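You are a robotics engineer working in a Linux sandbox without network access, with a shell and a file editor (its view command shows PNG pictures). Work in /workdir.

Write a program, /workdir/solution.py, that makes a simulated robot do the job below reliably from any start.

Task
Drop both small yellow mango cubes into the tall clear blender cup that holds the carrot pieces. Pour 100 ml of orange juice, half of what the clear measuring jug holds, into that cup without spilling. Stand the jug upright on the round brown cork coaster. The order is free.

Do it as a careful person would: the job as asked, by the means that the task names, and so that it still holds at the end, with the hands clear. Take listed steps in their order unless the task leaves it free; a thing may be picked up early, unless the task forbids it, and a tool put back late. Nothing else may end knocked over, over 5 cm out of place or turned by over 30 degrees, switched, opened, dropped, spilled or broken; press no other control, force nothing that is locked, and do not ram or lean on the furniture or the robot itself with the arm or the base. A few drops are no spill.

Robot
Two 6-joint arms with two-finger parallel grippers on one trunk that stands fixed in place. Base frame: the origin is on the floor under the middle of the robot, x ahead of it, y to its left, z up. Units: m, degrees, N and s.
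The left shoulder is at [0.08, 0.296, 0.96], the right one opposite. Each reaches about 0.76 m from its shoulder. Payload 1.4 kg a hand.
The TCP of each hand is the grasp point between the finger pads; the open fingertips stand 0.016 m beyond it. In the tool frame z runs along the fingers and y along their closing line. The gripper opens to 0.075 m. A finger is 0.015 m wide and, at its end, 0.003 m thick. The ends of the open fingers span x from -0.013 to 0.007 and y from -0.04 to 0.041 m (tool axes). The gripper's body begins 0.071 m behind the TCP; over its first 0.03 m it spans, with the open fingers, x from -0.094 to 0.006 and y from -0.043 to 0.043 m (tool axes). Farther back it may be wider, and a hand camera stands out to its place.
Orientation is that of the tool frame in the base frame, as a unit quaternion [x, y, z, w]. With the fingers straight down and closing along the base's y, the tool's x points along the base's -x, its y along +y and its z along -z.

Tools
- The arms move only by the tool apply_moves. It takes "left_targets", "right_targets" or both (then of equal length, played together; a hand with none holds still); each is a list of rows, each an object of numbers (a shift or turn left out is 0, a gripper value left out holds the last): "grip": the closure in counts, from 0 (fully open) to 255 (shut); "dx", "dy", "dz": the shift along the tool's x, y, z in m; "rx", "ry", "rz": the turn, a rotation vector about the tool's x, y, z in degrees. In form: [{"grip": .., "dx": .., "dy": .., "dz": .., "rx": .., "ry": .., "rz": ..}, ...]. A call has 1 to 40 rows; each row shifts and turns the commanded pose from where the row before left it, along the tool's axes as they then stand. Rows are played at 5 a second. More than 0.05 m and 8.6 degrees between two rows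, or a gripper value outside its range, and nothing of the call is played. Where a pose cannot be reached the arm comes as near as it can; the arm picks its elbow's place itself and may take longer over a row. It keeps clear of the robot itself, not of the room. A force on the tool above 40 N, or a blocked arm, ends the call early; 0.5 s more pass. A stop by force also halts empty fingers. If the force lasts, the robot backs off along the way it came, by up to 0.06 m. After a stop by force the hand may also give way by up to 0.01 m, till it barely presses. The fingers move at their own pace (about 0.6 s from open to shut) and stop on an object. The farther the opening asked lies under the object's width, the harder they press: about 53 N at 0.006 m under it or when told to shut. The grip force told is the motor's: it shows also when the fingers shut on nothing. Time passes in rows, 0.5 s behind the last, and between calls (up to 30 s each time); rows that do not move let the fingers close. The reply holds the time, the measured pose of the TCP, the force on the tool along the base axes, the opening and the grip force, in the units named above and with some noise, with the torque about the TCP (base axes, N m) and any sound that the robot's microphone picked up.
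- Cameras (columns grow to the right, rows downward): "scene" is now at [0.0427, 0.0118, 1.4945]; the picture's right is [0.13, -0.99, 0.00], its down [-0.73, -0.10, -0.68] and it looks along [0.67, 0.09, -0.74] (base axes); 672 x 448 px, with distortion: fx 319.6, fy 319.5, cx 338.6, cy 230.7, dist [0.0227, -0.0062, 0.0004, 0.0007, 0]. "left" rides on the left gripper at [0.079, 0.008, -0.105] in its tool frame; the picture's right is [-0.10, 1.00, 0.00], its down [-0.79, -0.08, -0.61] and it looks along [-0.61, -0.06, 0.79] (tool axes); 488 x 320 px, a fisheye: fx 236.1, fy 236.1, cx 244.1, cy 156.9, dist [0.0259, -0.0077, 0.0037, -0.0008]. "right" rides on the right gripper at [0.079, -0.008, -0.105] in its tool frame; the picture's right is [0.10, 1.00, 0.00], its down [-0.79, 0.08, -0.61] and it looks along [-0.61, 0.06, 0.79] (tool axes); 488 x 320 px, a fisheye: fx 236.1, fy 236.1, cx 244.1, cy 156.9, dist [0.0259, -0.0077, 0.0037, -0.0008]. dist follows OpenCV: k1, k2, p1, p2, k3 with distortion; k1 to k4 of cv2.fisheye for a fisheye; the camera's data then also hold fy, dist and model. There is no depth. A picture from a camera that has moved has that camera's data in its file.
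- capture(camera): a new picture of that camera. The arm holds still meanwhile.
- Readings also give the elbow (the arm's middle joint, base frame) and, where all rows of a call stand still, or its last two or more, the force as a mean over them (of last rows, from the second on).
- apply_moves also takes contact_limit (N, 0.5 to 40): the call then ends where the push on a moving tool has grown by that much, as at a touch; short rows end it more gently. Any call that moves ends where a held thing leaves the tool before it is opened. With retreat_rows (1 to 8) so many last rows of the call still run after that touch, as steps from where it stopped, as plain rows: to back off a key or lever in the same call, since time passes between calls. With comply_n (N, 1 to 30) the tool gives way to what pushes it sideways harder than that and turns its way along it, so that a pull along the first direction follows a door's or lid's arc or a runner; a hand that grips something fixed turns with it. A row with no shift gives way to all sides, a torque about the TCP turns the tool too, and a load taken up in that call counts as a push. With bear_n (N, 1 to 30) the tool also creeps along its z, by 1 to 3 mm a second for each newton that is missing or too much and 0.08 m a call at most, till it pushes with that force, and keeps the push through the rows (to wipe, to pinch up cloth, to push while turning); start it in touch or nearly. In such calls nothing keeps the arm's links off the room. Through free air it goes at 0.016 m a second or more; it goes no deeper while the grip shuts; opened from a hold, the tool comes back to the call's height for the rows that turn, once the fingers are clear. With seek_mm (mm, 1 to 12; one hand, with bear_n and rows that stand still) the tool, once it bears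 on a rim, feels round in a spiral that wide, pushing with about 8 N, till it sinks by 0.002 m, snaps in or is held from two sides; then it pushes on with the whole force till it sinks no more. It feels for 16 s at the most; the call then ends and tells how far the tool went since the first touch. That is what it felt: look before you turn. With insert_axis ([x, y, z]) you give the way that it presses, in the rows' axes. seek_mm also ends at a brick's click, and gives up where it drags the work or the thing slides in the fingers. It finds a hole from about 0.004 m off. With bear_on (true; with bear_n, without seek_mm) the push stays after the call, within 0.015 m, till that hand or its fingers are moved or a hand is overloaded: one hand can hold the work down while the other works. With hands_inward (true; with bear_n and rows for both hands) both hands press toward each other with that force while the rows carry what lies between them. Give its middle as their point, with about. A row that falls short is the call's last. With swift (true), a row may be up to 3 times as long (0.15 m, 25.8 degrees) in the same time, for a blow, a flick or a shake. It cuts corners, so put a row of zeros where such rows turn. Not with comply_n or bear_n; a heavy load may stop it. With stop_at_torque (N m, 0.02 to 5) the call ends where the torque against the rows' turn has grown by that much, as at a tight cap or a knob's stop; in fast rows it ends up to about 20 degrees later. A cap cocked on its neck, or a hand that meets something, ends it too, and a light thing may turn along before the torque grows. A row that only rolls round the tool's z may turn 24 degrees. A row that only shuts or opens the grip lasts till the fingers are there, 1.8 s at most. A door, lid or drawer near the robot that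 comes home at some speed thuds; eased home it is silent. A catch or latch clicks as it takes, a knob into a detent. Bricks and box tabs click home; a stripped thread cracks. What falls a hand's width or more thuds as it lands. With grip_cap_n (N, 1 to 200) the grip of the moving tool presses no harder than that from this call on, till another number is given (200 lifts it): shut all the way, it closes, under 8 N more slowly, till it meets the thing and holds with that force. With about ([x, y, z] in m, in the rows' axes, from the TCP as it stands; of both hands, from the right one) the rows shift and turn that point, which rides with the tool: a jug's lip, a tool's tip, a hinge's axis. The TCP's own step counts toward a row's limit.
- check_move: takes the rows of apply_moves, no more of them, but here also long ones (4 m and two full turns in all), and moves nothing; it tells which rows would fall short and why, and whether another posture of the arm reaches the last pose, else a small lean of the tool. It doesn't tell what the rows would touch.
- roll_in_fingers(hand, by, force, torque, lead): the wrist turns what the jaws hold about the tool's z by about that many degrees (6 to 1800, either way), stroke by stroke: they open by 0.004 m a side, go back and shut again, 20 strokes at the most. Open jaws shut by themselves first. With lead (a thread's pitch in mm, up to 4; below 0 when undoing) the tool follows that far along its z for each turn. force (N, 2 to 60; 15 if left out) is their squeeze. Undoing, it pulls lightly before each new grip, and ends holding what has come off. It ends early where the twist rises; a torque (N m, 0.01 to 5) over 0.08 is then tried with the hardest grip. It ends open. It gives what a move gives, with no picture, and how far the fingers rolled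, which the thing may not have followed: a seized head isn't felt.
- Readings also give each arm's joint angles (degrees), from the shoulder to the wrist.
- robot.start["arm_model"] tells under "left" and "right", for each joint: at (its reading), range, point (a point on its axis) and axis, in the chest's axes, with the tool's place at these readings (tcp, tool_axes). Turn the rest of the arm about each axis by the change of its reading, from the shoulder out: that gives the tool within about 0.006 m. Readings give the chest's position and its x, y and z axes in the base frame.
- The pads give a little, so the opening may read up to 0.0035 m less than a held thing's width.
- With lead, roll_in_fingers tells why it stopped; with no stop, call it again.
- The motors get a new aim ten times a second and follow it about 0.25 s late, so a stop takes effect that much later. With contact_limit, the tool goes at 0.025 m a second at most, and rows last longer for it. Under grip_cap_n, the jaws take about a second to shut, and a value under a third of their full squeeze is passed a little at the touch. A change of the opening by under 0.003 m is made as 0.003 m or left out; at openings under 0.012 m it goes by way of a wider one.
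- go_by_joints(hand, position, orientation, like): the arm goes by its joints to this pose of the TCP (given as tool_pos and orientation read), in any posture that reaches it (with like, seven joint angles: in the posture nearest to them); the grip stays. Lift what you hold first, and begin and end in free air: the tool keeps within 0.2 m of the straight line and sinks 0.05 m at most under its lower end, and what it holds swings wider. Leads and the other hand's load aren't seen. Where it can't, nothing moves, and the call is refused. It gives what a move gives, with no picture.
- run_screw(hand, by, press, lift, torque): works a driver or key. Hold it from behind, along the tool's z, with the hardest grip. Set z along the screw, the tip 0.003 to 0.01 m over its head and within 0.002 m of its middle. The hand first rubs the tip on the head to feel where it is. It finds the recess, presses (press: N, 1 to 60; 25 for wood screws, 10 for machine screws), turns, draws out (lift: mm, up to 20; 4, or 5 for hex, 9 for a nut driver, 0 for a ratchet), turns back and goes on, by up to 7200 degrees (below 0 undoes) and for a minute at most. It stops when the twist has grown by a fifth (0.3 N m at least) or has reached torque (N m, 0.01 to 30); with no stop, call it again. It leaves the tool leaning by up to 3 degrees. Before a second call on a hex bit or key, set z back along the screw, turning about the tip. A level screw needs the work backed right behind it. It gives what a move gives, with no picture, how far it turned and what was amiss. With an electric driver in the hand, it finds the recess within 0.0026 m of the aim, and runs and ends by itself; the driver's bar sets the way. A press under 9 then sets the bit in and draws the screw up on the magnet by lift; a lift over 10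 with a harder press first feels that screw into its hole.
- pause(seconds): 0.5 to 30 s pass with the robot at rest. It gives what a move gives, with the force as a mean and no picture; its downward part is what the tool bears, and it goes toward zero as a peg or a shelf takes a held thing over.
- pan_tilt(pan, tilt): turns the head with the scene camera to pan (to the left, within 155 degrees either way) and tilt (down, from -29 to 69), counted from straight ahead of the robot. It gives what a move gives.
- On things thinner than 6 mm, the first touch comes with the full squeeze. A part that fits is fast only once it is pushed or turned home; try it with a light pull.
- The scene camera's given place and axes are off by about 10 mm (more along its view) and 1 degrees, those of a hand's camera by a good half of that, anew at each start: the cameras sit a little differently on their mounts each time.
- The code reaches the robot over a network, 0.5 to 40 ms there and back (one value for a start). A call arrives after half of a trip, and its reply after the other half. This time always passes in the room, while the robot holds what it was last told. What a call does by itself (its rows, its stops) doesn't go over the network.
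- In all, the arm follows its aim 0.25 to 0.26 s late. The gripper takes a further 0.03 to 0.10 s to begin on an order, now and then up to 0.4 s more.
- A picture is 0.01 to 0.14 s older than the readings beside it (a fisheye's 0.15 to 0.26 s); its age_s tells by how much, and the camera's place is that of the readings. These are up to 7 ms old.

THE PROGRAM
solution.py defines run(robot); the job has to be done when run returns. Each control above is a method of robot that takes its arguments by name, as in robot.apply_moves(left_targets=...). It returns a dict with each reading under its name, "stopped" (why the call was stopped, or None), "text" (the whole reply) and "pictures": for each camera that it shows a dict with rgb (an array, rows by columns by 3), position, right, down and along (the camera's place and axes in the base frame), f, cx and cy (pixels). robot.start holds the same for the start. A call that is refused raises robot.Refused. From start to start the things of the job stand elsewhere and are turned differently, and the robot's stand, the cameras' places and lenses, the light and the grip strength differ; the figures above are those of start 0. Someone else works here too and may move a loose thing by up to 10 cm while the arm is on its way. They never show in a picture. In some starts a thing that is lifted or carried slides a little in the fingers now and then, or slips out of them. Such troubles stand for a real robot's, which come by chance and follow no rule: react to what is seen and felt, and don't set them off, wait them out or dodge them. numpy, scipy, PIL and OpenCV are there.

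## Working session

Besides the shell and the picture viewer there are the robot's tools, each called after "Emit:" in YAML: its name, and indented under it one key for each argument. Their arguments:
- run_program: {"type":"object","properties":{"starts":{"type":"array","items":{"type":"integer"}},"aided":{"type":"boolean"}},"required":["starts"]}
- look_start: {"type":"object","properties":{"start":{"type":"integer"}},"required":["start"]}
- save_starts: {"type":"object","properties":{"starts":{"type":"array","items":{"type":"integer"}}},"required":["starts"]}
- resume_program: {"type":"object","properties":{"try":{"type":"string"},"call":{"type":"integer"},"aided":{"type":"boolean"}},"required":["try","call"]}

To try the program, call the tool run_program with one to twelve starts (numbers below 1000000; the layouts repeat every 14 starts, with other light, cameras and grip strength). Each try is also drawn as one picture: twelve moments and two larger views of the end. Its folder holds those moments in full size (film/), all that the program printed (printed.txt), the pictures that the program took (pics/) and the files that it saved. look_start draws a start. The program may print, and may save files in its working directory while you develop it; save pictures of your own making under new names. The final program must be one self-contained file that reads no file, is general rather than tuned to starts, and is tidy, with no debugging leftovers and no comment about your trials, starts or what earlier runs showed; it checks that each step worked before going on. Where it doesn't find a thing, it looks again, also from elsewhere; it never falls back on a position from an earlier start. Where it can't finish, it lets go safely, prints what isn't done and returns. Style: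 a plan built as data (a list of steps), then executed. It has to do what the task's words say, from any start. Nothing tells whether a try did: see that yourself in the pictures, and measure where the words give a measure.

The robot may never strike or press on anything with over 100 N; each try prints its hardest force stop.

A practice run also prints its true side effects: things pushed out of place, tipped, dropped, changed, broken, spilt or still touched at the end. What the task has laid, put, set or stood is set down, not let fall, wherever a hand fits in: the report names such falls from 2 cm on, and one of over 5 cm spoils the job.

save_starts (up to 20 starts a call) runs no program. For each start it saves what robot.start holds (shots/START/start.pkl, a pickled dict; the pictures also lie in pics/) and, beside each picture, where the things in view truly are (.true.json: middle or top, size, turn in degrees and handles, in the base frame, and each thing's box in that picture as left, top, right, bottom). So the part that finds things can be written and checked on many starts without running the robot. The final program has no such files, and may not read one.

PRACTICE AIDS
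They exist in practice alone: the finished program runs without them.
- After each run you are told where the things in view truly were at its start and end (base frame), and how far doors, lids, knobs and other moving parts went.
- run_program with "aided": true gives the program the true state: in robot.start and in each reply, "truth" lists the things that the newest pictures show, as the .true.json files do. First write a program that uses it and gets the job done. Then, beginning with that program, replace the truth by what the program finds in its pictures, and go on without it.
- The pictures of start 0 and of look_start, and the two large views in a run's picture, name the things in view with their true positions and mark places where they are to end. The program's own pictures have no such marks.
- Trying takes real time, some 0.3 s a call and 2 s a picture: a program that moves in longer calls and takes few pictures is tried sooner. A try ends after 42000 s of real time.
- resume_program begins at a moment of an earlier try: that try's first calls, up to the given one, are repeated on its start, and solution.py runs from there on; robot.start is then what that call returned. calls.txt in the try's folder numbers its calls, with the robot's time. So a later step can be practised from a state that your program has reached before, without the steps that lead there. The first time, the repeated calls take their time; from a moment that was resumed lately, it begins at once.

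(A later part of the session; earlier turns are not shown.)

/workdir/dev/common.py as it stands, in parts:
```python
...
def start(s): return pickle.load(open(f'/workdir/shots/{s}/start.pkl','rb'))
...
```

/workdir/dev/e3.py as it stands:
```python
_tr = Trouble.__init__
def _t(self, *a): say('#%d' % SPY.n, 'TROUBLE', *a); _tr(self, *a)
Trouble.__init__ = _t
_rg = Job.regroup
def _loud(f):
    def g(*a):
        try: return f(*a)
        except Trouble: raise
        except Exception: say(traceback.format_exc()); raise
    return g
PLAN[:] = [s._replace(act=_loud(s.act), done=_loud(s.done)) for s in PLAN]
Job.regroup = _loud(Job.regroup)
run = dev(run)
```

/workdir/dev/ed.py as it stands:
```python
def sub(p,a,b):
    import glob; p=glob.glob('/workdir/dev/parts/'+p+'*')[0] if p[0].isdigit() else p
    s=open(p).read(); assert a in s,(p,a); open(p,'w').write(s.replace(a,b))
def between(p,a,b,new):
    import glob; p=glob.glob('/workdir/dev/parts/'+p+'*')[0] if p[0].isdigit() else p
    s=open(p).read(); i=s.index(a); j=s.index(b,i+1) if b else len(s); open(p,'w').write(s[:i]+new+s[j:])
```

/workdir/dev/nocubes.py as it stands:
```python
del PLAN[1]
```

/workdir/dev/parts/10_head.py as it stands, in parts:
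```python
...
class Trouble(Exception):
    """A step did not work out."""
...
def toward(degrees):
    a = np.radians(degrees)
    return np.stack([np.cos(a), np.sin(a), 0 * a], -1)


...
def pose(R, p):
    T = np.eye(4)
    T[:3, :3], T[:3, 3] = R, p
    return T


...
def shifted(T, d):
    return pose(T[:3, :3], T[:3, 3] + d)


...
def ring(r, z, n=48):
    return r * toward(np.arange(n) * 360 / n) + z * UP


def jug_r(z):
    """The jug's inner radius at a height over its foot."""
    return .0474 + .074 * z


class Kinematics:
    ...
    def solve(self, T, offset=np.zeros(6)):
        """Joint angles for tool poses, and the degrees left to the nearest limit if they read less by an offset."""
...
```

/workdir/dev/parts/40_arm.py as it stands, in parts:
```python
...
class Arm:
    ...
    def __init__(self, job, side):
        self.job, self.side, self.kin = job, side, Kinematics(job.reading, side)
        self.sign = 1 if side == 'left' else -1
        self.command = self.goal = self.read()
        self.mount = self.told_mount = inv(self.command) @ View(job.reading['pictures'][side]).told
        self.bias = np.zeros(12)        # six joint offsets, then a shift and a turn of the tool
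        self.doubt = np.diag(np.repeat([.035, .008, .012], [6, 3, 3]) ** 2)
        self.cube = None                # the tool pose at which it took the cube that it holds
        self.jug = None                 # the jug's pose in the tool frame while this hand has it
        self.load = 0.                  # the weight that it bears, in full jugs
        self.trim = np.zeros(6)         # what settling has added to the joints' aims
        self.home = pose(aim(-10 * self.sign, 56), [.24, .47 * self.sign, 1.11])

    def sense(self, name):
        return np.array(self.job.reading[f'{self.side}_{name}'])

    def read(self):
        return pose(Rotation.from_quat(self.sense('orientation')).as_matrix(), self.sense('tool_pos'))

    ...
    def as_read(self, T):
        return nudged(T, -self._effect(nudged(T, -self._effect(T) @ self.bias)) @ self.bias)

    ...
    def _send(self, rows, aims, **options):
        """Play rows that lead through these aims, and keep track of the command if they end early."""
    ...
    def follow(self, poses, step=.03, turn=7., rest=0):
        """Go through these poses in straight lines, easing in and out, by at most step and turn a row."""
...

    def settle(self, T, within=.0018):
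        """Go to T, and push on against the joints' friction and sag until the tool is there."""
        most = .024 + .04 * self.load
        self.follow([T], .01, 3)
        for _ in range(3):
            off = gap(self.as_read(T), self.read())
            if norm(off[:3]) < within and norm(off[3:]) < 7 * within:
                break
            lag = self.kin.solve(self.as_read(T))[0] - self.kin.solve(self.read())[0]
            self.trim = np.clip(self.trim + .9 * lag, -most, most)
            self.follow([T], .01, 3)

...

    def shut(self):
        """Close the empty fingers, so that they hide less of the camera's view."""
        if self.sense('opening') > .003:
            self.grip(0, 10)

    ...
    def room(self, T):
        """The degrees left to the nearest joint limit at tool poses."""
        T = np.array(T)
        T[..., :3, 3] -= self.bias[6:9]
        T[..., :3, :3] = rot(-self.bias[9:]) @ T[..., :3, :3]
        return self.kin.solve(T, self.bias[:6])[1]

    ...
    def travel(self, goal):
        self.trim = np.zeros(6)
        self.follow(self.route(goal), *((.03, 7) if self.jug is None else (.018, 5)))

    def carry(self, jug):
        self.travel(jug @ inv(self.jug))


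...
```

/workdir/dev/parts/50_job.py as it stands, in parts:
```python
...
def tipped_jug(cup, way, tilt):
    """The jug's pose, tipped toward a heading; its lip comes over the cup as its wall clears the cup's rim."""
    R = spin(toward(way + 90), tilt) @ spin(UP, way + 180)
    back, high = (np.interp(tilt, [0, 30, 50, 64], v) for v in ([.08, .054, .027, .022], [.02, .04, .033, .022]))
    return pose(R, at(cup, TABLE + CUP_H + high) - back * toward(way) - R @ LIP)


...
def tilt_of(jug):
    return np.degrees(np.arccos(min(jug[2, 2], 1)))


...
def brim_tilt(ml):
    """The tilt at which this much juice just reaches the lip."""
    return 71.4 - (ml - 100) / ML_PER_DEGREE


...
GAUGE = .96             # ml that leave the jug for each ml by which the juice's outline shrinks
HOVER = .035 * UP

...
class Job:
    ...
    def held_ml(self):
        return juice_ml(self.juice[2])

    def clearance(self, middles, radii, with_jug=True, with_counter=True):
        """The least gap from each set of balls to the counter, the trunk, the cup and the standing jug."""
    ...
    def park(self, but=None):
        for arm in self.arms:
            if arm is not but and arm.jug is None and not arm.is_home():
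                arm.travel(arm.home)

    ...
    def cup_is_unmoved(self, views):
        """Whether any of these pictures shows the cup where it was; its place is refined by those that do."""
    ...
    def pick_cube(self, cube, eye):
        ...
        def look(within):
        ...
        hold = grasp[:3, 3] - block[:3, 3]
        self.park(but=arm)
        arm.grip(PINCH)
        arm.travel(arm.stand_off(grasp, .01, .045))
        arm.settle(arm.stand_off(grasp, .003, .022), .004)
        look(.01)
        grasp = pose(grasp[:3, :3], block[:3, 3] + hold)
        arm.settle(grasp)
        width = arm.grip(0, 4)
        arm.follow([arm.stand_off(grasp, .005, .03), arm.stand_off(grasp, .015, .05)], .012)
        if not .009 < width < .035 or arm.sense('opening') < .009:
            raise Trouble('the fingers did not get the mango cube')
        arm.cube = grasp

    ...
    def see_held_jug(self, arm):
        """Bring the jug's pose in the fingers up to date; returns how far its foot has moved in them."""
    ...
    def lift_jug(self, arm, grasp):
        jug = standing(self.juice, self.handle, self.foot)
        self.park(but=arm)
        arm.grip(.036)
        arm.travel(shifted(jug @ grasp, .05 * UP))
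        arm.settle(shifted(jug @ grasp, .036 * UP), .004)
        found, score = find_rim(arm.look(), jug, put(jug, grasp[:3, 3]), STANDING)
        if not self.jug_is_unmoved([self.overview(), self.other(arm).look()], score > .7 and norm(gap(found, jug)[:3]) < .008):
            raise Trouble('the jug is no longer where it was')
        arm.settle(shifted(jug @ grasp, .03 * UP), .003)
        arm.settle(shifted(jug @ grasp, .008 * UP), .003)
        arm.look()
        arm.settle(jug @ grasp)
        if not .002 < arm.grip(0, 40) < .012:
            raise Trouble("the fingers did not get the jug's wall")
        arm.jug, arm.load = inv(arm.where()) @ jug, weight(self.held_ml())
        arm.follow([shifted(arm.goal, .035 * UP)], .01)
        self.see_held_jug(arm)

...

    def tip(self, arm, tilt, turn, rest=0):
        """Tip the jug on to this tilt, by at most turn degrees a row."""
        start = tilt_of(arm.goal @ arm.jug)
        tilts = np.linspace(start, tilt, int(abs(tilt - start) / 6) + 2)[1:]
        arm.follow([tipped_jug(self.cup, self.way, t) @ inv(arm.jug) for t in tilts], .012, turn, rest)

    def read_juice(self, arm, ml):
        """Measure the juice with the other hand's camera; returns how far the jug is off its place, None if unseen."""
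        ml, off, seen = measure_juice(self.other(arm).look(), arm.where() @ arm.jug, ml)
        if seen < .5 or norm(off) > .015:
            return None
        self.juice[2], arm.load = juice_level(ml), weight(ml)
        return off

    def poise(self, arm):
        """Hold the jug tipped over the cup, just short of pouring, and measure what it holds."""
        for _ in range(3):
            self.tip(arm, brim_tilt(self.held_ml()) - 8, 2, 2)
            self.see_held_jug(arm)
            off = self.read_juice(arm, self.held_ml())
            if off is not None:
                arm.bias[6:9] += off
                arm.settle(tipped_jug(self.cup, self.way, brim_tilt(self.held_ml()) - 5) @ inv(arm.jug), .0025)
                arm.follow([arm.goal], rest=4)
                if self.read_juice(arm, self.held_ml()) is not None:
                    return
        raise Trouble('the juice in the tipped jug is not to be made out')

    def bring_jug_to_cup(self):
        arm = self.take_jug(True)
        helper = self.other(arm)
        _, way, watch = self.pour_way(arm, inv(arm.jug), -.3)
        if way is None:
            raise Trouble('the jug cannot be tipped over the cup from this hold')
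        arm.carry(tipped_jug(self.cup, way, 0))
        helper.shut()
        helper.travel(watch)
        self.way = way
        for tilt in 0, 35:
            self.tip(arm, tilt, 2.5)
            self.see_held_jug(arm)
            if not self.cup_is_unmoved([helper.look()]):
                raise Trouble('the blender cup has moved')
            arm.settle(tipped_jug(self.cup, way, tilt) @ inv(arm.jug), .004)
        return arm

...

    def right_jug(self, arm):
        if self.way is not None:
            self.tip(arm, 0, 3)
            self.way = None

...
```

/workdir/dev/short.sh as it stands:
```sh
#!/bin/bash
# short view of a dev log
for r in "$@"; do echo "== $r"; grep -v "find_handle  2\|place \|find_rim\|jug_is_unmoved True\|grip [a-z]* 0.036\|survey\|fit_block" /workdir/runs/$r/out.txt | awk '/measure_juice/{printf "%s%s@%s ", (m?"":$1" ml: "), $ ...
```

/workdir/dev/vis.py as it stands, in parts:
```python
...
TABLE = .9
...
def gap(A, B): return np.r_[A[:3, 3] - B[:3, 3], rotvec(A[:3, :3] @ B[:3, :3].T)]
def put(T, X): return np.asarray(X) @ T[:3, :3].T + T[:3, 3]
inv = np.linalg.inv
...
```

Emit:
resume_program:
  try: "014_start23"
  call: 24

```text
start 23: the program crashed; ended at 336 s after 150 calls; force stops 0; side effects: none; picture: runs/021_start23/film.png
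truly, at the start (base frame, m): mango piece middle [0.623, -0.106, 0.933], turned -149.0 degrees; blender cup middle [0.53, -0.001, 0.995], turned -90.0 degrees; mango piece middle [0.63, -0.307, 0.932], turned 130.0 degrees; measuring jug middle [0.554, 0.173, 0.972], turned 39.0 degrees; coaster middle [0.407, -0.174, 0.903], turned -161.0 degrees; top island utensil unit drawer middle [0.552, 0.33, 0.78], slid to 0.0 (shut 0.0, open 0.475); carrot piece middle [0.521, 0.004, 0.938], turned -39.0 degrees; carrot piece middle [0.548, 0.01, 0.964], turned 22.0 degrees; carrot piece middle [0.523, -0.007, 0.961], turned -5.0 degrees; carrot piece middle [0.523, -0.014, 0.985], turned 64.0 degrees; carrot piece middle [0.522, -0.001, 0.915], turned 5.0 degrees; carrot piece middle [0.542, -0.016, 0.941], turned 12.0 degrees; mango middle [0.729, 0.352, 0.926], turned -21.0 degrees
truly, at the end (base frame, m): mango piece middle [0.643, -0.106, 0.933], turned -138.0 degrees; blender cup middle [0.53, -0.001, 0.995], turned -90.0 degrees; mango piece middle [0.63, -0.307, 0.932], turned 130.0 degrees; measuring jug middle [0.554, 0.173, 0.972], turned 39.0 degrees; coaster middle [0.407, -0.174, 0.903], turned -161.0 degrees; carrot piece middle [0.542, -0.016, 0.941], turned 12.0 degrees; banana peel middle [0.732, -0.166, 0.936], turned -90.0 degrees; carrot piece middle [0.523, -0.014, 0.985], turned 64.0 degrees; carrot piece middle [0.523, -0.007, 0.961], turned -5.0 degrees; carrot piece middle [0.548, 0.01, 0.964], turned 22.0 degrees; carrot piece middle [0.544, 0.003, 0.914], turned 5.0 degrees; carrot piece middle [0.522, -0.001, 0.915], turned 5.0 degrees; carrot piece middle [0.521, 0.004, 0.938], turned -39.0 degrees; foot end of the peeled banana middle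 [0.738, -0.208, 0.942], turned 104.0 degrees; lower middle banana chunk middle [0.774, -0.2, 0.94], turned 104.0 degrees; chopping board middle [0.78, -0.213, 0.911], turned -90.0 degrees
truly, parts that move: top island utensil unit drawer slides from 0 (shut) to 475 (open) mm: 0 at the start, 0 to 0 on the way, 0 at the end
steps3 5.7/3.2/19 1.9/2.4/20 6.5/2.5/19 3.6/2.6/19 6.6/2.5/19 3.9/2.3/19 6.7/2.5/19 3.6/2.4/18 5.3/2.5/18 6.3/2.6/18 3.5/2.3/19 2.2/2.6/18 1.5/2.9/0 32.0/3.0/0 0.0/3.0/0 31.9/3.0/0 0.2/3.0/0 0.1/3.0/0 32.6/2.9/0 0.1/3.3/0 0.1/2.9/0 32.1/3.1/0 0.0/2.9/0 32.1/3.1/0 0.2/3.0/0
shut1 0.0/3.1/0 0.0/3.0/0 32.3/2.9/0 0.2/2.9/0 32.0/3.1/0 0.1/3.1/0 32.7/3.1/0 0.1/2.9/0 0.0/2.9/0 0.0/2.9/0 0.0/2.9/0 0.0/2.9/0 32.7/3.0/0 0.0/2.9/0 30.9/3.0/0 0.1/2.9/0 0.1/2.9/0 32.0/2.9/0 0.0/2.9/0 0.1/2.9/0 32.1/2.9/0 0.1/3.0/0 0.1/2.9/0 0.1/3.0/0 0.0/2.9/0
shut2 32.3/3.2/0 31.9/2.9/0 0.0/3.0/0 0.0/2.9/0 0.1/3.0/0 31.5/2.9/0 0.1/2.9/0 31.9/2.9/0 32.4/2.9/0 0.0/3.1/0 0.0/2.9/0 32.4/3.2/0 30.7/2.9/0 32.7/3.0/0 0.0/2.9/0 0.1/3.2/0 31.9/3.1/0 0.0/2.9/0 0.1/2.9/0 0.1/2.9/0 33.1/2.9/0 0.1/2.9/0 0.0/3.0/0 32.4/2.9/0 32.3/3.2/0
Traceback (most recent call last):
  File "solution.py", line 13, in run
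    raise SystemError('test only')
SystemError: test only
```

```bash
cd /workdir/dev; cat > ../solution.py <<'E'
import numpy as np
from scipy.spatial.transform import Rotation
def run(robot):
    R = [robot.capture(camera='right')]
    def cube():
        p = np.array(robot.start['right_tool_pos'])
        return min((np.array(o['centre']) for o in R[-1]['truth'] if o['name'] == 'mango piece'), key=lambda c: np.linalg.norm(c - p))
    def go(rows, **k):
        r = robot.apply_moves(right_targets=rows, **k); R.append(r)
        return '%.0f/%.1f/%.0f' % (r['right_finger_force'], r['clock'] - R[-2].get('clock', 0), r['right_opening'] * 1e3)
    Z = {'dz': 0.}
    Q = Rotation.from_quat(robot.start['right_orientation']).inv()
    last = cube()
    for name, rows, cap in (('shut2', [{'grip': 255}], 2), ('shut1', [{'grip': 255}], 1), ('steps3', [{'grip': c} for c in (*range(156, 212, 11), 255)], 3)):
        out = []
        for i in range(30):
            out.append(go(rows + [Z], grip_cap_n=cap))
            back = (last - cube()) * [1, 1, 0]
            if np.linalg.norm(back) > .004:
                d = dict(zip(('dx', 'dy', 'dz'), Q.apply(2.2 * back).tolist()))
                go([d, Z]); go([{'grip': 130}, Z], grip_cap_n=200); go([{k: -2 * v for k, v in d.items()}, Z, d])
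            else:
                go([{'grip': 130}, Z], grip_cap_n=200)
        print(name, ' '.join(out))
    raise SystemError('test only')
E
```

```text
(no output)
```

Emit:
resume_program:
  try: "014_start23"
  call: 24
  aided: true

```text
start 23: the program crashed; ended at 78 s after 31 calls; force stops 0; side effects: board is still touched; picture: runs/022_start23/film.png
truly, at the start (base frame, m): mango piece middle [0.623, -0.106, 0.933], turned -149.0 degrees; blender cup middle [0.53, -0.001, 0.995], turned -90.0 degrees; mango piece middle [0.63, -0.307, 0.932], turned 130.0 degrees; measuring jug middle [0.554, 0.173, 0.972], turned 39.0 degrees; coaster middle [0.407, -0.174, 0.903], turned -161.0 degrees; top island utensil unit drawer middle [0.552, 0.33, 0.78], slid to 0.0 (shut 0.0, open 0.475); carrot piece middle [0.521, 0.004, 0.938], turned -39.0 degrees; carrot piece middle [0.548, 0.01, 0.964], turned 22.0 degrees; carrot piece middle [0.523, -0.007, 0.961], turned -5.0 degrees; carrot piece middle [0.523, -0.014, 0.985], turned 64.0 degrees; carrot piece middle [0.522, -0.001, 0.915], turned 5.0 degrees; carrot piece middle [0.542, -0.016, 0.941], turned 12.0 degrees; mango middle [0.729, 0.352, 0.926], turned -21.0 degrees
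truly, at the end (base frame, m): mango piece middle [0.636, -0.097, 0.933], turned -131.0 degrees; blender cup middle [0.53, -0.001, 0.995], turned -90.0 degrees; mango piece middle [0.63, -0.307, 0.932], turned 130.0 degrees; measuring jug middle [0.554, 0.173, 0.972], turned 39.0 degrees; coaster middle [0.407, -0.174, 0.903], turned -161.0 degrees; carrot piece middle [0.542, -0.016, 0.941], turned 12.0 degrees; carrot piece middle [0.523, -0.007, 0.961], turned -5.0 degrees; carrot piece middle [0.523, -0.014, 0.985], turned 64.0 degrees; carrot piece middle [0.544, 0.003, 0.914], turned 5.0 degrees; carrot piece middle [0.522, -0.001, 0.915], turned 5.0 degrees; carrot piece middle [0.548, 0.01, 0.964], turned 22.0 degrees; carrot piece middle [0.521, 0.004, 0.938], turned -39.0 degrees; banana peel middle [0.732, -0.166, 0.936], turned -90.0 degrees; foot end of the peeled banana middle [0.738, -0.208, 0.942], turned 104.0 degrees; lower middle banana chunk middle [0.774, -0.2, 0.94], turned 104.0 degrees; chopping board middle [0.78, -0.213, 0.911], turned -90.0 degrees
truly, parts that move: top island utensil unit drawer slides from 0 (shut) to 475 (open) mm: 0 at the start, 0 to 0 on the way, 0 at the end
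Traceback (most recent call last):
  File "solution.py", line 21, in run
    go([d, Z]); go([{'grip': 130}, Z], grip_cap_n=200); go([{k: -2 * v for k, v in d.items()}, Z, d])
                                                        ~~^^^^^^^^^^^^^^^^^^^^^^^^^^^^^^^^^^^^^^^^^^^
  File "solution.py", line 9, in go
    r = robot.apply_moves(right_targets=rows, **k); R.append(r)
Refused: row 1 steps farther than a row can; nothing moved
```

```bash
cd /workdir/dev; cat > ../solution.py <<'E'
def run(robot):
    t = [robot.start['clock']]
    def go(rows, **k):
        r = robot.apply_moves(right_targets=rows, **k); t.append(r['clock'])
        return '%.0f/%.1f/%.0f' % (r['right_finger_force'], t[-1] - t[-2], r['right_opening'] * 1e3)
    Z = {'dz': 0.}
    ways = {'shut2': ([{'grip': 255}], 2), 'shut1': ([{'grip': 255}], 1), 'steps3': ([{'grip': c} for c in (*range(156, 212, 11), 255)], 3)}
    out = {k: [] for k in ways}
    for k in list(ways) * 40:
        out[k].append(go(ways[k][0] + [Z], grip_cap_n=ways[k][1]))
        if out[k][-1].endswith('/0'): break
        go([{'grip': 140}, Z], grip_cap_n=200)
    for k in ways: print(k, ' '.join(out[k]))
    raise SystemError('test only')
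E
```

```text
(no output)
```

Emit:
resume_program:
  try: "014_start22"
  call: 24

```text
start 22: the program crashed; ended at 397 s after 240 calls; force stops 0; side effects: board is still touched; picture: runs/023_start22/film.png
truly, at the start (base frame, m): mango piece middle [0.651, -0.158, 0.933], turned -71.0 degrees; blender cup middle [0.58, -0.051, 0.995], turned -90.0 degrees; mango piece middle [0.67, -0.295, 0.932], turned -171.0 degrees; measuring jug middle [0.591, 0.287, 0.972], turned 108.0 degrees; coaster middle [0.441, -0.302, 0.903], turned -55.0 degrees; top island utensil unit drawer middle [0.602, 0.28, 0.78], slid to 0.0 (shut 0.0, open 0.475); carrot piece middle [0.572, -0.051, 0.915], turned 5.0 degrees; carrot piece middle [0.573, -0.057, 0.961], turned -5.0 degrees; carrot piece middle [0.573, -0.064, 0.985], turned 64.0 degrees; carrot piece middle [0.571, -0.046, 0.938], turned -39.0 degrees; carrot piece middle [0.592, -0.066, 0.941], turned 12.0 degrees; carrot piece middle [0.594, -0.047, 0.914], turned 5.0 degrees; second island utensil unit drawer middle [0.602, 0.28, 0.636], slid to 0.0 (shut 0.0, open 0.475); carrot piece middle [0.598, -0.04, 0.964], turned 22.0 degrees; right island crockery cupboard door middle [0.404, -0.419, 0.511], turned to 0.0 degrees (shut 0.0, open 108.0); left island crockery cupboard door middle [0.404, -0.121, 0.511], turned to 0.0 degrees (shut 0.0, open 108.0)
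truly, at the end (base frame, m): mango piece middle [0.652, -0.156, 0.933], turned -71.0 degrees; blender cup middle [0.58, -0.051, 0.995], turned -90.0 degrees; mango piece middle [0.674, -0.298, 0.932], turned -167.0 degrees; measuring jug middle [0.591, 0.287, 0.972], turned 108.0 degrees; coaster middle [0.441, -0.302, 0.903], turned -55.0 degrees; banana peel middle [0.782, -0.215, 0.936], turned -91.0 degrees; foot end of the peeled banana middle [0.787, -0.251, 0.942], turned 101.0 degrees; lower middle banana chunk middle [0.825, -0.246, 0.94], turned 101.0 degrees; chopping board middle [0.83, -0.262, 0.911], turned -90.0 degrees; upper middle banana chunk middle [0.861, -0.239, 0.938], turned 101.0 degrees; banana tip middle [0.901, -0.229, 0.936], turned 101.0 degrees; carrot piece middle [0.592, -0.066, 0.941], turned 12.0 degrees; carrot piece middle [0.573, -0.064, 0.985], turned 64.0 degrees; carrot piece middle [0.573, -0.057, 0.961], turned -5.0 degrees; carrot piece middle [0.594, -0.047, 0.914], turned 5.0 degrees; carrot piece middle [0.572, -0.051, 0.915], turned 5.0 degrees
truly, parts that move: top island utensil unit drawer slides from 0 (shut) to 475 (open) mm: 0 at the start, 0 to 0 on the way, 0 at the end; second island utensil unit drawer slides from 0 (shut) to 475 (open) mm: 0 at the start, 0 to 0 on the way, 0 at the end; right island crockery cupboard door turns from 0 (shut) to 108 (open) degrees: 0 at the start, 0 to 0 on the way, 0 at the end; left island crockery cupboard door turns from 0 (shut) to 108 (open) degrees: 0 at the start, 0 to 0 on the way, 0 at the end
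shut2 3/2.5/22 4/1.7/21 7/2.5/20 6/1.9/20 1/1.7/22 2/1.8/22 2/1.5/22 2/1.5/22 2/1.7/22 2/1.7/22 2/1.8/22 1/1.5/22 2/1.7/22 2/1.5/22 2/1.5/22 1/1.7/22 2/1.7/22 2/1.7/22 2/1.8/22 2/1.5/22 4/1.7/21 1/1.7/22 2/1.7/22 1/1.5/22 1/1.7/22 2/1.8/22 1/1.6/22 1/1.5/22 2/1.8/22 2/1.5/22 2/1.5/22 2/1.7/22 1/1.7/22 1/1.8/22 6/2.0/20 12/1.5/20 6/1.9/20 5/1.8/20 18/1.9/19 6/1.7/20
shut1 2/1.7/22 1/1.7/22 2/1.7/22 2/1.8/22 2/1.5/22 3/1.7/21 2/1.7/22 1/1.7/22 1/1.8/22 2/1.5/22 1/1.5/22 1/1.7/22 1/1.7/22 1/1.7/22 3/1.7/21 2/1.7/22 1/1.6/22 1/1.7/22 1/1.7/22 1/1.7/22 1/1.7/22 2/1.8/22 2/1.7/22 1/1.8/22 1/1.5/22 1/1.7/22 1/1.5/22 1/1.7/22 1/1.7/22 1/1.7/22 4/1.7/21 4/1.8/22 1/1.7/22 2/1.7/22 5/2.2/20 6/2.4/20 5/2.2/19 6/1.7/20 6/2.4/19 6/2.5/19
steps3 3/2.4/22 4/2.3/21 8/2.3/20 7/2.3/20 7/2.3/20 7/2.3/20 7/2.6/20 7/2.3/20 7/2.5/20 7/2.3/20 7/2.3/20 7/2.4/20 7/2.2/20 7/2.1/20 6/2.4/21 7/2.3/20 7/2.3/20 7/2.3/20 7/2.3/20 8/2.6/20 6/2.4/20 7/2.2/20 7/2.4/20 7/2.3/20 7/2.5/20 7/2.5/20 7/2.4/20 7/2.4/20 7/2.3/20 2/2.4/22 2/2.2/22 2/2.5/22 7/2.3/21 7/2.5/20 5/2.5/20 6/2.2/20 5/2.3/20 5/2.3/20 6/2.4/20 6/2.4/19
Traceback (most recent call last):
  File "solution.py", line 14, in run
    raise SystemError('test only')
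SystemError: test only
```

```bash
cd /workdir/dev; rm -rf old/parts_014; cp -r parts old/parts_014; python - <<'E'
from ed import *
between('40','    def settle(self','    def shut(self','''    def steer(self, gain):
        """Add to the joints' aims a share of what they lag behind the goal."""
        most = .024 + .04 * self.load
        lag = self.kin.solve(self.as_read(self.goal))[0] - self.kin.solve(self.read())[0]
        self.trim = np.clip(self.trim + gain * lag, -most, most)

    def settle(self, T, within=.0018):
        """Go to T, and push on against the joints' friction and sag until the tool is there."""
        self.follow([T], .01, 3)
        for _ in range(3):
            off = gap(self.as_read(T), self.read())
            if norm(off[:3]) < within and norm(off[3:]) < 7 * within:
                break
            self.steer(.9)
            self.follow([T], .01, 3)

    def grip(self, opening, force=200, via=()):
        """Bring the fingers to an opening, by way of others that slow them; returns the opening that they reach."""
        if not opening or abs(self.sense('opening') - opening) > .004:
            rows = [{'grip': round(255 * (1 - width / .075))} for width in (*via, opening)] + [{'dz': 0.}]
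            with suppress(Trouble):
                self._send(rows, [self.command] * len(rows), grip_cap_n=force)
        if opening and self.sense('opening') < opening - .006:
            raise Trouble(f'the {self.side} fingers did not open')
        return float(self.sense('opening'))

''')
sub('40',"# what settling has added to the joints' aims","# what steering has added to the joints' aims")
sub('50',"width = arm.grip(0, 4)","width = arm.grip(0, 3, np.arange(.0324, .012, -.00324))")
sub('50',"""    back, high = (np.interp(tilt, [0, 30, 50, 64], v) for v in ([.08, .054, .027, .022], [.02, .04, .033, .022]))
""","""    back, high = (np.interp(tilt, [0, 30, 50, 64], v) for v in ([.08, .054, .027, .022], [.02, .036, .023, .012]))
""")
sub('50',"HOVER = .035 * UP","HOVER = .027 * UP")
sub('50',"arm.grip(0, 40)","arm.grip(0, 25)")
sub('50',"arm.follow([shifted(arm.goal, .035 * UP)], .01)","arm.follow([shifted(arm.goal, HOVER)], .01)")
between('50','    def tip(self','    def read_juice','''    def tip(self, arm, tilt, turn, rest=0):
        """Tip the jug to this tilt, by at most turn degrees a row: on in steered stages, back raised against its sag."""
        start = tilt_of(arm.goal @ arm.jug)
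        tilts = np.linspace(start, tilt, int(abs(tilt - start) / 5) + 2)[1:]
        poses = [tipped_jug(self.cup, self.way, t) @ inv(arm.jug) for t in tilts]
        if tilt < start:
            return arm.follow([shifted(T, .012 * UP) for T in poses], .012, turn, rest)
        for T in poses:
            arm.follow([T], .012, turn, rest * (T is poses[-1]))
            arm.steer(.6)

''')
sub('50',"""                arm.settle(tipped_jug(self.cup, self.way, brim_tilt(self.held_ml()) - 5) @ inv(arm.jug), .0025)
                arm.follow([arm.goal], rest=4)
""","""                self.tip(arm, tilt + 3, 1, 6)
""")
sub('50',"""            self.tip(arm, brim_tilt(self.held_ml()) - 8, 2, 2)
""","""            tilt = brim_tilt(self.held_ml()) - 8
            self.tip(arm, tilt, 2, 2)
""")
between('50','        arm.carry(tipped_jug(self.cup, way, 0))','    def right_jug','''        upright = tipped_jug(self.cup, way, 0)
        low = pose(upright[:3, :3], at(upright[:3, 3], TABLE) + HOVER - .01 * toward(way)) @ inv(arm.jug)
        if arm.room(low) > ROOM and arm.clearance(low, arm.jug) > .02:
            arm.travel(low)
        arm.carry(upright)
        helper.shut()
        helper.travel(watch)
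        self.way = way
        for tilt in 4, 35:
            self.tip(arm, tilt, 2.5)
            self.see_held_jug(arm)
            if not self.cup_is_unmoved([helper.look()]):
                raise Trouble('the blender cup has moved')
        return arm

    def pour(self):
        """Tip the jug on by ever smaller steps, till the juice in it has gone down by what is still owed."""
        arm = self.bring_jug_to_cup()
        self.poise(arm)
        scale = GAUGE * np.clip((2 * POUR_ML - self.poured) / self.held_ml(), .93, 1.07)    # it held about twice the dose
        full = self.poured + scale * self.held_ml()
        tilt = brim_tilt(self.held_ml() - POUR_ML + self.poured) - 2.5
        for _ in range(3):
            while tilt < TILTS[-1]:
                self.tip(arm, tilt, .5, 8)
                off = self.read_juice(arm, self.held_ml() - .4 * (POUR_ML - self.poured))
                self.poured = full - scale * self.held_ml()
                if self.poured > POUR_ML - 2 or off is None or norm(off) > .008:
                    break
                tilt += np.clip(.45 * (POUR_ML + 3 - self.poured) / ML_PER_DEGREE, .3, 1.6)
            self.poise(arm)
            self.poured = full - scale * self.held_ml()
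            if self.poured > POUR_ML - 7:
                break
        self.right_jug(arm)
        self.park()

''')
E
python - <<'E'
from lab import *
# gap between jug's outer wall and the cup's rim along the lip path
rim=np.r_[ring(.044,TABLE+CUP_H,180),ring(.04,TABLE+CUP_H,180)]
for t in (0,10,20,30,35,40,45,50,53,56,60,64,68,72,76):
    J=tipped_jug(np.zeros(2),0,t);P=put(inv(J),rim);ok=(P[:,2]<JUG_H)&(P[:,2]>0)
    print(t,'%.1f'%(1e3*(norm(P[ok,:2],axis=1)-jug_r(P[ok,2])-.0025).min()),end=' | ')
E
```

```text
0 44.9 | 10 40.2 | 20 37.1 | 30 36.0 | 35 30.7 | 40 25.5 | 45 20.6 | 50 16.1 | 53 15.0 | 56 13.8 | 60 12.1 | 64 10.4 | 68 12.1 | 72 13.8 | 76 15.5 | 
```

```bash
cd /workdir/dev; python - <<'E'
from ed import *
sub('50',"np.interp(tilt, [0, 30, 50, 64], v) for v in ([.08, .054, .027, .022], [.02, .036, .023, .012]))","np.interp(tilt, [0, 30, 50, 68], v) for v in ([.08, .054, .027, .022], [.02, .036, .023, .009]))")
E
cat parts/*.py hooks.py e3.py nocubes.py > ../solution.py
```

```text
(no output)
```

Emit:
run_program:
  starts: [13,22,23,32]
  aided: true

```text
start 13: the program ran to its end; ended at 259 s after 157 calls; force stops 0; side effects: none; picture: runs/024_start13/film.png
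truly, at the start (base frame, m): mango piece middle [0.673, -0.261, 0.933], turned -83.0 degrees; blender cup middle [0.58, -0.001, 0.995], turned -90.0 degrees; mango piece middle [0.734, -0.292, 0.932], turned 176.0 degrees; measuring jug middle [0.562, 0.225, 0.972], turned 79.0 degrees; coaster middle [0.521, -0.199, 0.903], turned -78.0 degrees; top island utensil unit drawer middle [0.602, 0.33, 0.78], slid to 0.0 (shut 0.0, open 0.475); second island utensil unit drawer middle [0.602, 0.33, 0.636], slid to 0.0 (shut 0.0, open 0.475); right island crockery cupboard door middle [0.404, -0.369, 0.511], turned to 0.0 degrees (shut 0.0, open 108.0); carrot piece middle [0.571, 0.004, 0.938], turned -39.0 degrees; carrot piece middle [0.572, -0.001, 0.915], turned 5.0 degrees; carrot piece middle [0.573, -0.007, 0.961], turned -5.0 degrees; carrot piece middle [0.573, -0.014, 0.985], turned 64.0 degrees; carrot piece middle [0.592, -0.016, 0.941], turned 12.0 degrees; carrot piece middle [0.594, 0.003, 0.914], turned 5.0 degrees; carrot piece middle [0.598, 0.01, 0.964], turned 22.0 degrees
truly, at the end (base frame, m): mango piece middle [0.673, -0.261, 0.933], turned -83.0 degrees; blender cup middle [0.579, -0.001, 0.995], turned -90.0 degrees; mango piece middle [0.734, -0.292, 0.932], turned 177.0 degrees; measuring jug middle [0.53, -0.183, 0.978], turned 77.0 degrees; coaster middle [0.521, -0.199, 0.903], turned -78.0 degrees
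truly, parts that move: top island utensil unit drawer slides from 0 (shut) to 475 (open) mm: 0 at the start, 0 to 0 on the way, 0 at the end; second island utensil unit drawer slides from 0 (shut) to 475 (open) mm: 0 at the start, 0 to 0 on the way, 0 at the end; right island crockery cupboard door turns from 0 (shut) to 108 (open) degrees: 0 at the start, 0 to 0 on the way, 0 at the end
Trying to pour 100 ml of juice into the blender cup: stopped in row 7 (left hand): the held thing left the tool; the commanded pose is now the measured one.
Cubes dropped: 0. Juice poured, as seen in the jug: 100 ml.

start 22: the program ran to its end; ended at 211 s after 129 calls; force stops 0; side effects: none; picture: runs/024_start22/film.png
truly, at the start (base frame, m): mango piece middle [0.651, -0.158, 0.933], turned -71.0 degrees; blender cup middle [0.58, -0.051, 0.995], turned -90.0 degrees; mango piece middle [0.67, -0.295, 0.932], turned -171.0 degrees; measuring jug middle [0.591, 0.287, 0.972], turned 108.0 degrees; coaster middle [0.441, -0.302, 0.903], turned -55.0 degrees; top island utensil unit drawer middle [0.602, 0.28, 0.78], slid to 0.0 (shut 0.0, open 0.475); carrot piece middle [0.572, -0.051, 0.915], turned 5.0 degrees; carrot piece middle [0.573, -0.057, 0.961], turned -5.0 degrees; carrot piece middle [0.573, -0.064, 0.985], turned 64.0 degrees; carrot piece middle [0.571, -0.046, 0.938], turned -39.0 degrees; carrot piece middle [0.592, -0.066, 0.941], turned 12.0 degrees; carrot piece middle [0.594, -0.047, 0.914], turned 5.0 degrees; second island utensil unit drawer middle [0.602, 0.28, 0.636], slid to 0.0 (shut 0.0, open 0.475); carrot piece middle [0.598, -0.04, 0.964], turned 22.0 degrees; right island crockery cupboard door middle [0.404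, -0.419, 0.511], turned to 0.0 degrees (shut 0.0, open 108.0); left island crockery cupboard door middle [0.404, -0.121, 0.511], turned to 0.0 degrees (shut 0.0, open 108.0)
truly, at the end (base frame, m): mango piece middle [0.651, -0.158, 0.933], turned -71.0 degrees; blender cup middle [0.58, -0.051, 0.995], turned -90.0 degrees; mango piece middle [0.67, -0.295, 0.932], turned -171.0 degrees; measuring jug middle [0.448, -0.287, 0.978], turned 66.0 degrees; coaster middle [0.441, -0.302, 0.903], turned -55.0 degrees
truly, parts that move: top island utensil unit drawer slides from 0 (shut) to 475 (open) mm: 0 at the start, 0 to 0 on the way, 0 at the end; second island utensil unit drawer slides from 0 (shut) to 475 (open) mm: 0 at the start, 0 to 0 on the way, 0 at the end; right island crockery cupboard door turns from 0 (shut) to 108 (open) degrees: 0 at the start, 0 to 0 on the way, 0 at the end; left island crockery cupboard door turns from 0 (shut) to 108 (open) degrees: 0 at the start, 0 to 0 on the way, 0 at the end
Cubes dropped: 0. Juice poured, as seen in the jug: 101 ml.

start 23: the program ran to its end; ended at 535 s after 375 calls; force stops 0; side effects: jug tipped; spilled 197 ml or g; something was spilt; picture: runs/024_start23/film.png
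truly, at the start (base frame, m): mango piece middle [0.623, -0.106, 0.933], turned -149.0 degrees; blender cup middle [0.53, -0.001, 0.995], turned -90.0 degrees; mango piece middle [0.63, -0.307, 0.932], turned 130.0 degrees; measuring jug middle [0.554, 0.173, 0.972], turned 39.0 degrees; coaster middle [0.407, -0.174, 0.903], turned -161.0 degrees; top island utensil unit drawer middle [0.552, 0.33, 0.78], slid to 0.0 (shut 0.0, open 0.475); carrot piece middle [0.521, 0.004, 0.938], turned -39.0 degrees; carrot piece middle [0.548, 0.01, 0.964], turned 22.0 degrees; carrot piece middle [0.523, -0.007, 0.961], turned -5.0 degrees; carrot piece middle [0.523, -0.014, 0.985], turned 64.0 degrees; carrot piece middle [0.522, -0.001, 0.915], turned 5.0 degrees; carrot piece middle [0.542, -0.016, 0.941], turned 12.0 degrees; mango middle [0.729, 0.352, 0.926], turned -21.0 degrees
truly, at the end (base frame, m): mango piece middle [0.623, -0.106, 0.933], turned -149.0 degrees; blender cup middle [0.53, -0.001, 0.995], turned -90.0 degrees; mango piece middle [0.63, -0.307, 0.932], turned 130.0 degrees; measuring jug middle [0.688, 0.196, 0.948], turned -14.0 degrees; coaster middle [0.407, -0.174, 0.903], turned -161.0 degrees
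truly, parts that move: top island utensil unit drawer slides from 0 (shut) to 475 (open) mm: 0 at the start, 0 to 0 on the way, 0 at the end
Trying to pour 100 ml of juice into the blender cup: the jug is not to be seen.
Trying to pour 100 ml of juice into the blender cup: the jug is not to be seen.
Trying to pour 100 ml of juice into the blender cup: the jug is not to be seen.
Trying to pour 100 ml of juice into the blender cup: the jug is not to be seen.
Trying to pour 100 ml of juice into the blender cup: the jug is not to be seen.
Trying to pour 100 ml of juice into the blender cup: the jug is not to be seen.
Not done: pour 100 ml of juice into the blender cup.
Trying to stand the jug on the coaster: the jug is not to be seen.
Trying to stand the jug on the coaster: the jug is not to be seen.
Trying to stand the jug on the coaster: the jug is not to be seen.
Trying to stand the jug on the coaster: the jug is not to be seen.
Trying to stand the jug on the coaster: the jug is not to be seen.
Trying to stand the jug on the coaster: the jug is not to be seen.
Trying to stand the jug on the coaster: the jug is not to be seen.
Not done: stand the jug on the coaster.
Cubes dropped: 0. Juice poured, as seen in the jug: 0 ml.

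start 32: the program ran to its end; ended at 215 s after 128 calls; force stops 0; side effects: none; picture: runs/024_start32/film.png
truly, at the start (base frame, m): mango piece middle [0.615, -0.049, 0.933], turned -33.0 degrees; blender cup middle [0.53, 0.099, 0.995], turned -90.0 degrees; mango piece middle [0.685, -0.208, 0.932], turned -95.0 degrees; measuring jug middle [0.587, 0.267, 0.972], turned 89.0 degrees; coaster middle [0.453, -0.196, 0.903], turned -85.0 degrees; carrot piece middle [0.521, 0.104, 0.938], turned -39.0 degrees; carrot piece middle [0.523, 0.086, 0.985], turned 64.0 degrees; carrot piece middle [0.523, 0.093, 0.961], turned -5.0 degrees; carrot piece middle [0.548, 0.11, 0.964], turned 22.0 degrees; carrot piece middle [0.522, 0.099, 0.915], turned 5.0 degrees; carrot piece middle [0.544, 0.103, 0.914], turned 5.0 degrees; carrot piece middle [0.542, 0.084, 0.941], turned 12.0 degrees; top island utensil unit drawer middle [0.552, 0.43, 0.78], slid to 0.0 (shut 0.0, open 0.475)
truly, at the end (base frame, m): mango piece middle [0.615, -0.049, 0.933], turned -33.0 degrees; blender cup middle [0.53, 0.099, 0.995], turned -90.0 degrees; mango piece middle [0.685, -0.208, 0.932], turned -95.0 degrees; measuring jug middle [0.456, -0.182, 0.978], turned 80.0 degrees; coaster middle [0.453, -0.196, 0.903], turned -85.0 degrees
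truly, parts that move: top island utensil unit drawer slides from 0 (shut) to 475 (open) mm: 0 at the start, 0 to 0 on the way, 0 at the end
Cubes dropped: 0. Juice poured, as seen in the jug: 106 ml.
```

```bash
cd /workdir; head -30 runs/024_start23/out.txt | cut -c1-200; dev/short.sh 024_start13 024_start22 024_start32; cd dev; python lips.py '024_*'
```

```text
#13 survey  cup [527.8  -1.9] juice [539.5 162.2  33.7] coaster [ 400.8 -175.4] cubes [ 615.6 -110. ] [ 621.8 -310. ]
#17 find_handle  2 39 lead 0.15 [539.2 163.4  33.6] 223.7 ml TRUE [554. 173. 972.] 39.0 0
#19 find_handle  3 39 lead 0.28 [539.4 163.6  32.8] 217.4 ml TRUE [554. 173. 972.] 39.0 0
#19 plan_lifts left az 65.0 side 1 pours False [492. 208. 900.] -30
#24 find_rim  0.87 az 59.7 side 1 [10.9  0.  38.4  0.2 -1.   2.3] [553.5 170.2 971.7] yaw 42 tilt 0.3 TRUE [554. 173. 972.] 39.0 0
#26 jug_is_unmoved True True [ 0.1 -1.4  0.7] 0.96 [ 1.2 -1.3  0.6] 1.00
#35 grip left 0 25 -> 0.0078 38.8 [ 0.9 -2.8 -0.8 -0.9 -0.5 -0.3]
#37 find_rim  1.30 az 69.8 side 1 [-2.  -0.  -1.9 -0.1  2.5  1.1] [550.1 176.  996.4] yaw 33 tilt 2.4 TRUE [549. 175. 995.] 34.0 2
#39 find_rim  0.63 az 72.2 side 1 [-1.9 -0.  -2.2 -0.8  3.2 -0.4] [ 506.3  197.2 1003.7] yaw -30 tilt 0.9 TRUE [ 505.  200. 1002.] -28.0 0
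#39 find_rim  0.83 az 73.4 side 1 [ 0.3 -0.  29.9 -1.8 -4.6  7.3] [488.3 193.6 979.4] yaw -39 tilt 7.3 TRUE [ 505.  200. 1002.] -28.0 0
#44 find_rim  0.78 az 72.6 side 1 [ 0.5 -0.  35.6 -6.2 -4.   6.5] [500.1 206.7 980.6] yaw -28 tilt 4.5 TRUE [ 518.  208. 1012.] -19.0 7
#47 find_rim  0.86 az 71.0 side 1 [  1.   -0.   44.7 -11.5  -3.    6.6] [500.9 205.6 975.4] yaw -28 tilt 5.5 TRUE [ 522.  200. 1018.] -21.0 9
#49 find_rim  1.01 az 78.8 side 1 [  2.1  -0.   56.5 -15.5  -2.9   3.9] [501.2 202.2 975. ] yaw -35 tilt 4.0 TRUE [ 526.  197. 1031.] -22.0 13
#53 grip left 0.036 200 -> 0.0358 0.0 [ -1.6   1.7 -11.2   0.6   1.8   0.4]
#54 stand_jug [492. 208. 900.] t 77.2
#58 place  left 274 [-1.6  4.5 -3.9  0.2 -0.2 -0. ]
#71 TROUBLE the jug is not to be seen
#87 TROUBLE the jug is not to be seen
#103 TROUBLE the jug is not to be seen
#119 TROUBLE the jug is not to be seen
#135 TROUBLE the jug is not to be seen
#151 TROUBLE the jug is not to be seen
#167 TROUBLE the jug is not to be seen
#183 TROUBLE the jug is not to be seen
#199 TROUBLE the jug is not to be seen
#215 TROUBLE the jug is not to be seen
#231 TROUBLE the jug is not to be seen
#247 TROUBLE the jug is not to be seen
#263 TROUBLE the jug is not to be seen
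#279 TROUBLE the jug is not to be seen
== 024_start13
#19 find_handle  3 79 lead 0.70 [555.  217.4  33.4] 221.8 ml TRUE [562. 225. 972.] 79.0 0
#19 plan_lifts left az -27.0 side 1 pours False [436. 152. 900.] 100
#34 grip left 0 25 -> 0.0074 28.9 [ 0.6 -2.1  3.8 -0.5 -0.6 -0.1]
  #37 stopped in row 7 (left hand): the held thing left the tool; the commanded pose is now the measured one []
#37 TROUBLE stopped in row 7 (left hand): the held thing left the tool; the commanded pose is now the measured one
#44 find_handle  3 93 lead 0.72 [528.9 158.7  32.6] 215.7 ml TRUE [531. 168. 972.] 94.0 0
#44 plan_lifts left az -27.0 side 1 pours False [436. 152. 900.] 100
#61 grip left 0 25 -> 0.0074 30.7 [ 2.  -2.8  3.6 -0.2 -0.6 -0.5]
#76 stand_jug [436. 152. 900.] t 110.2
#84 find_handle  3 101 lead 0.92 [437.5 151.1  32.5] 214.7 ml TRUE [439. 160. 972.] 102.0 0
#84 plan_lifts right az 27.0 side 1 pours True [ 517.7 -196.   906. ] 80
#99 grip right 0 25 -> 0.0074 21.5 [ 2.  -1.8  1.5  0.1 -0.3 -0.2]
#101 pour_way 0.6279 -48 [ 173.6  120.3 1085. ]
#107 cup_is_unmoved  True [578.    3.3] [-6.6  1.5] 0.51
#115 cup_is_unmoved  True [578.5   3.4] [ 1.2 -0.7] 0.53
#121 ml: 202.6@53.4 201.7@56.2 155.9@68.5 126.5@70.1 119.6@70.9 105.3@72.3 95.9@72.9 98.3@65.1 97.0@66.5 
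#142 plan_lifts right az 24.0 side 1 pours False [ 517.7 -196.   906. ] 80
#155 stand_jug [ 517.7 -196.   906. ] t 254.6
== 024_start22
#19 find_handle  3 109 lead 0.77 [595.7 279.2  32.2] 213.0 ml TRUE [591. 287. 972.] 108.0 0
#19 plan_lifts left az -27.0 side 1 pours False [436. 152. 900.] 100
#37 grip left 0 25 -> 0.007 33.2 [ 0.1 -0.8  4.3 -0.1 -0.6 -0.3]
#49 stand_jug [436. 152. 900.] t 71.4
#57 find_handle  3 101 lead 0.77 [433.8 149.3  32.1] 212.4 ml TRUE [431. 159. 972.] 101.0 0
#57 plan_lifts right az 27.0 side 1 pours True [ 445.4 -299.7  906. ] 70
#71 grip right 0 25 -> 0.0067 35.2 [ 1.8 -1.8  3.8 -0.2 -0.4  0.1]
#73 pour_way 0.76 -60 [ 150.6  152.6 1085. ]
#79 cup_is_unmoved  True [582.9 -46.1] [-2.8  1.3] 0.76
#88 cup_is_unmoved  True [583.5 -46.1] [-1.8  1. ] 0.80
#94 ml: 207.5@53.6 205.7@56.8 158.8@67.9 132.9@70.0 120.2@71.1 108.4@72.2 95.9@72.6 95.3@64.7 97.8@66.9 
#115 plan_lifts right az 22.8 side 1 pours False [ 445.4 -299.7  906. ] 70
#127 stand_jug [ 445.4 -299.7  906. ] t 207.6
== 024_start32
#19 find_handle  3 88 lead 0.64 [589.4 249.2  32.2] 212.6 ml TRUE [587. 267. 972.] 89.0 0
#19 plan_lifts left az 27.0 side 1 pours False [436. -72. 900.] 50
#32 grip left 0 25 -> 0.0086 34.8 [ 3.  -2.   1.1 -0.2 -0.8 -0.1]
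#46 stand_jug [436. -72. 900.] t 70.3
#54 find_handle  3 49 lead 0.36 [437.6 -74.4  31.2] 205.3 ml TRUE [446. -61. 972.] 50.0 0
#54 plan_lifts right az 27.0 side 1 pours True [ 453.1 -197.3  906. ] 80
#68 grip right 0 25 -> 0.0082 36.9 [ 0.  -1.5  0.4  0.  -0.3 -0.2]
#70 pour_way 0.3573 -36 [ 406.4  428.7 1085. ]
#77 cup_is_unmoved  True [533.2  96.4] [-3.1  8.3] 0.45
#86 cup_is_unmoved  True [532.6  96.1] [-4.1  9.7] 0.50
#93 ml: 189.3@54.3 188.8@56.9 134.8@69.6 117.4@71.5 97.4@72.5 94.0@72.9 85.1@73.3 79.8@64.8 84.3@67.8 
#114 plan_lifts right az 27.2 side 1 pours False [ 453.1 -197.3  906. ] 80
#126 stand_jug [ 453.1 -197.3  906. ] t 211.1
024_start13 way  -49 steps 5 of 9 pour [-22.8  -1.4  15.5] min z 11 stain 36.3 area 0.66
024_start22 way  -61 steps 5 of 9 pour [-22.2  -0.4   9.8] min z 8 stain 8.7 area 0.71
024_start32 way  -37 steps 5 of 9 pour [-22.5  -0.3   7.5] min z 7 stain 10.1 area 0.64
```

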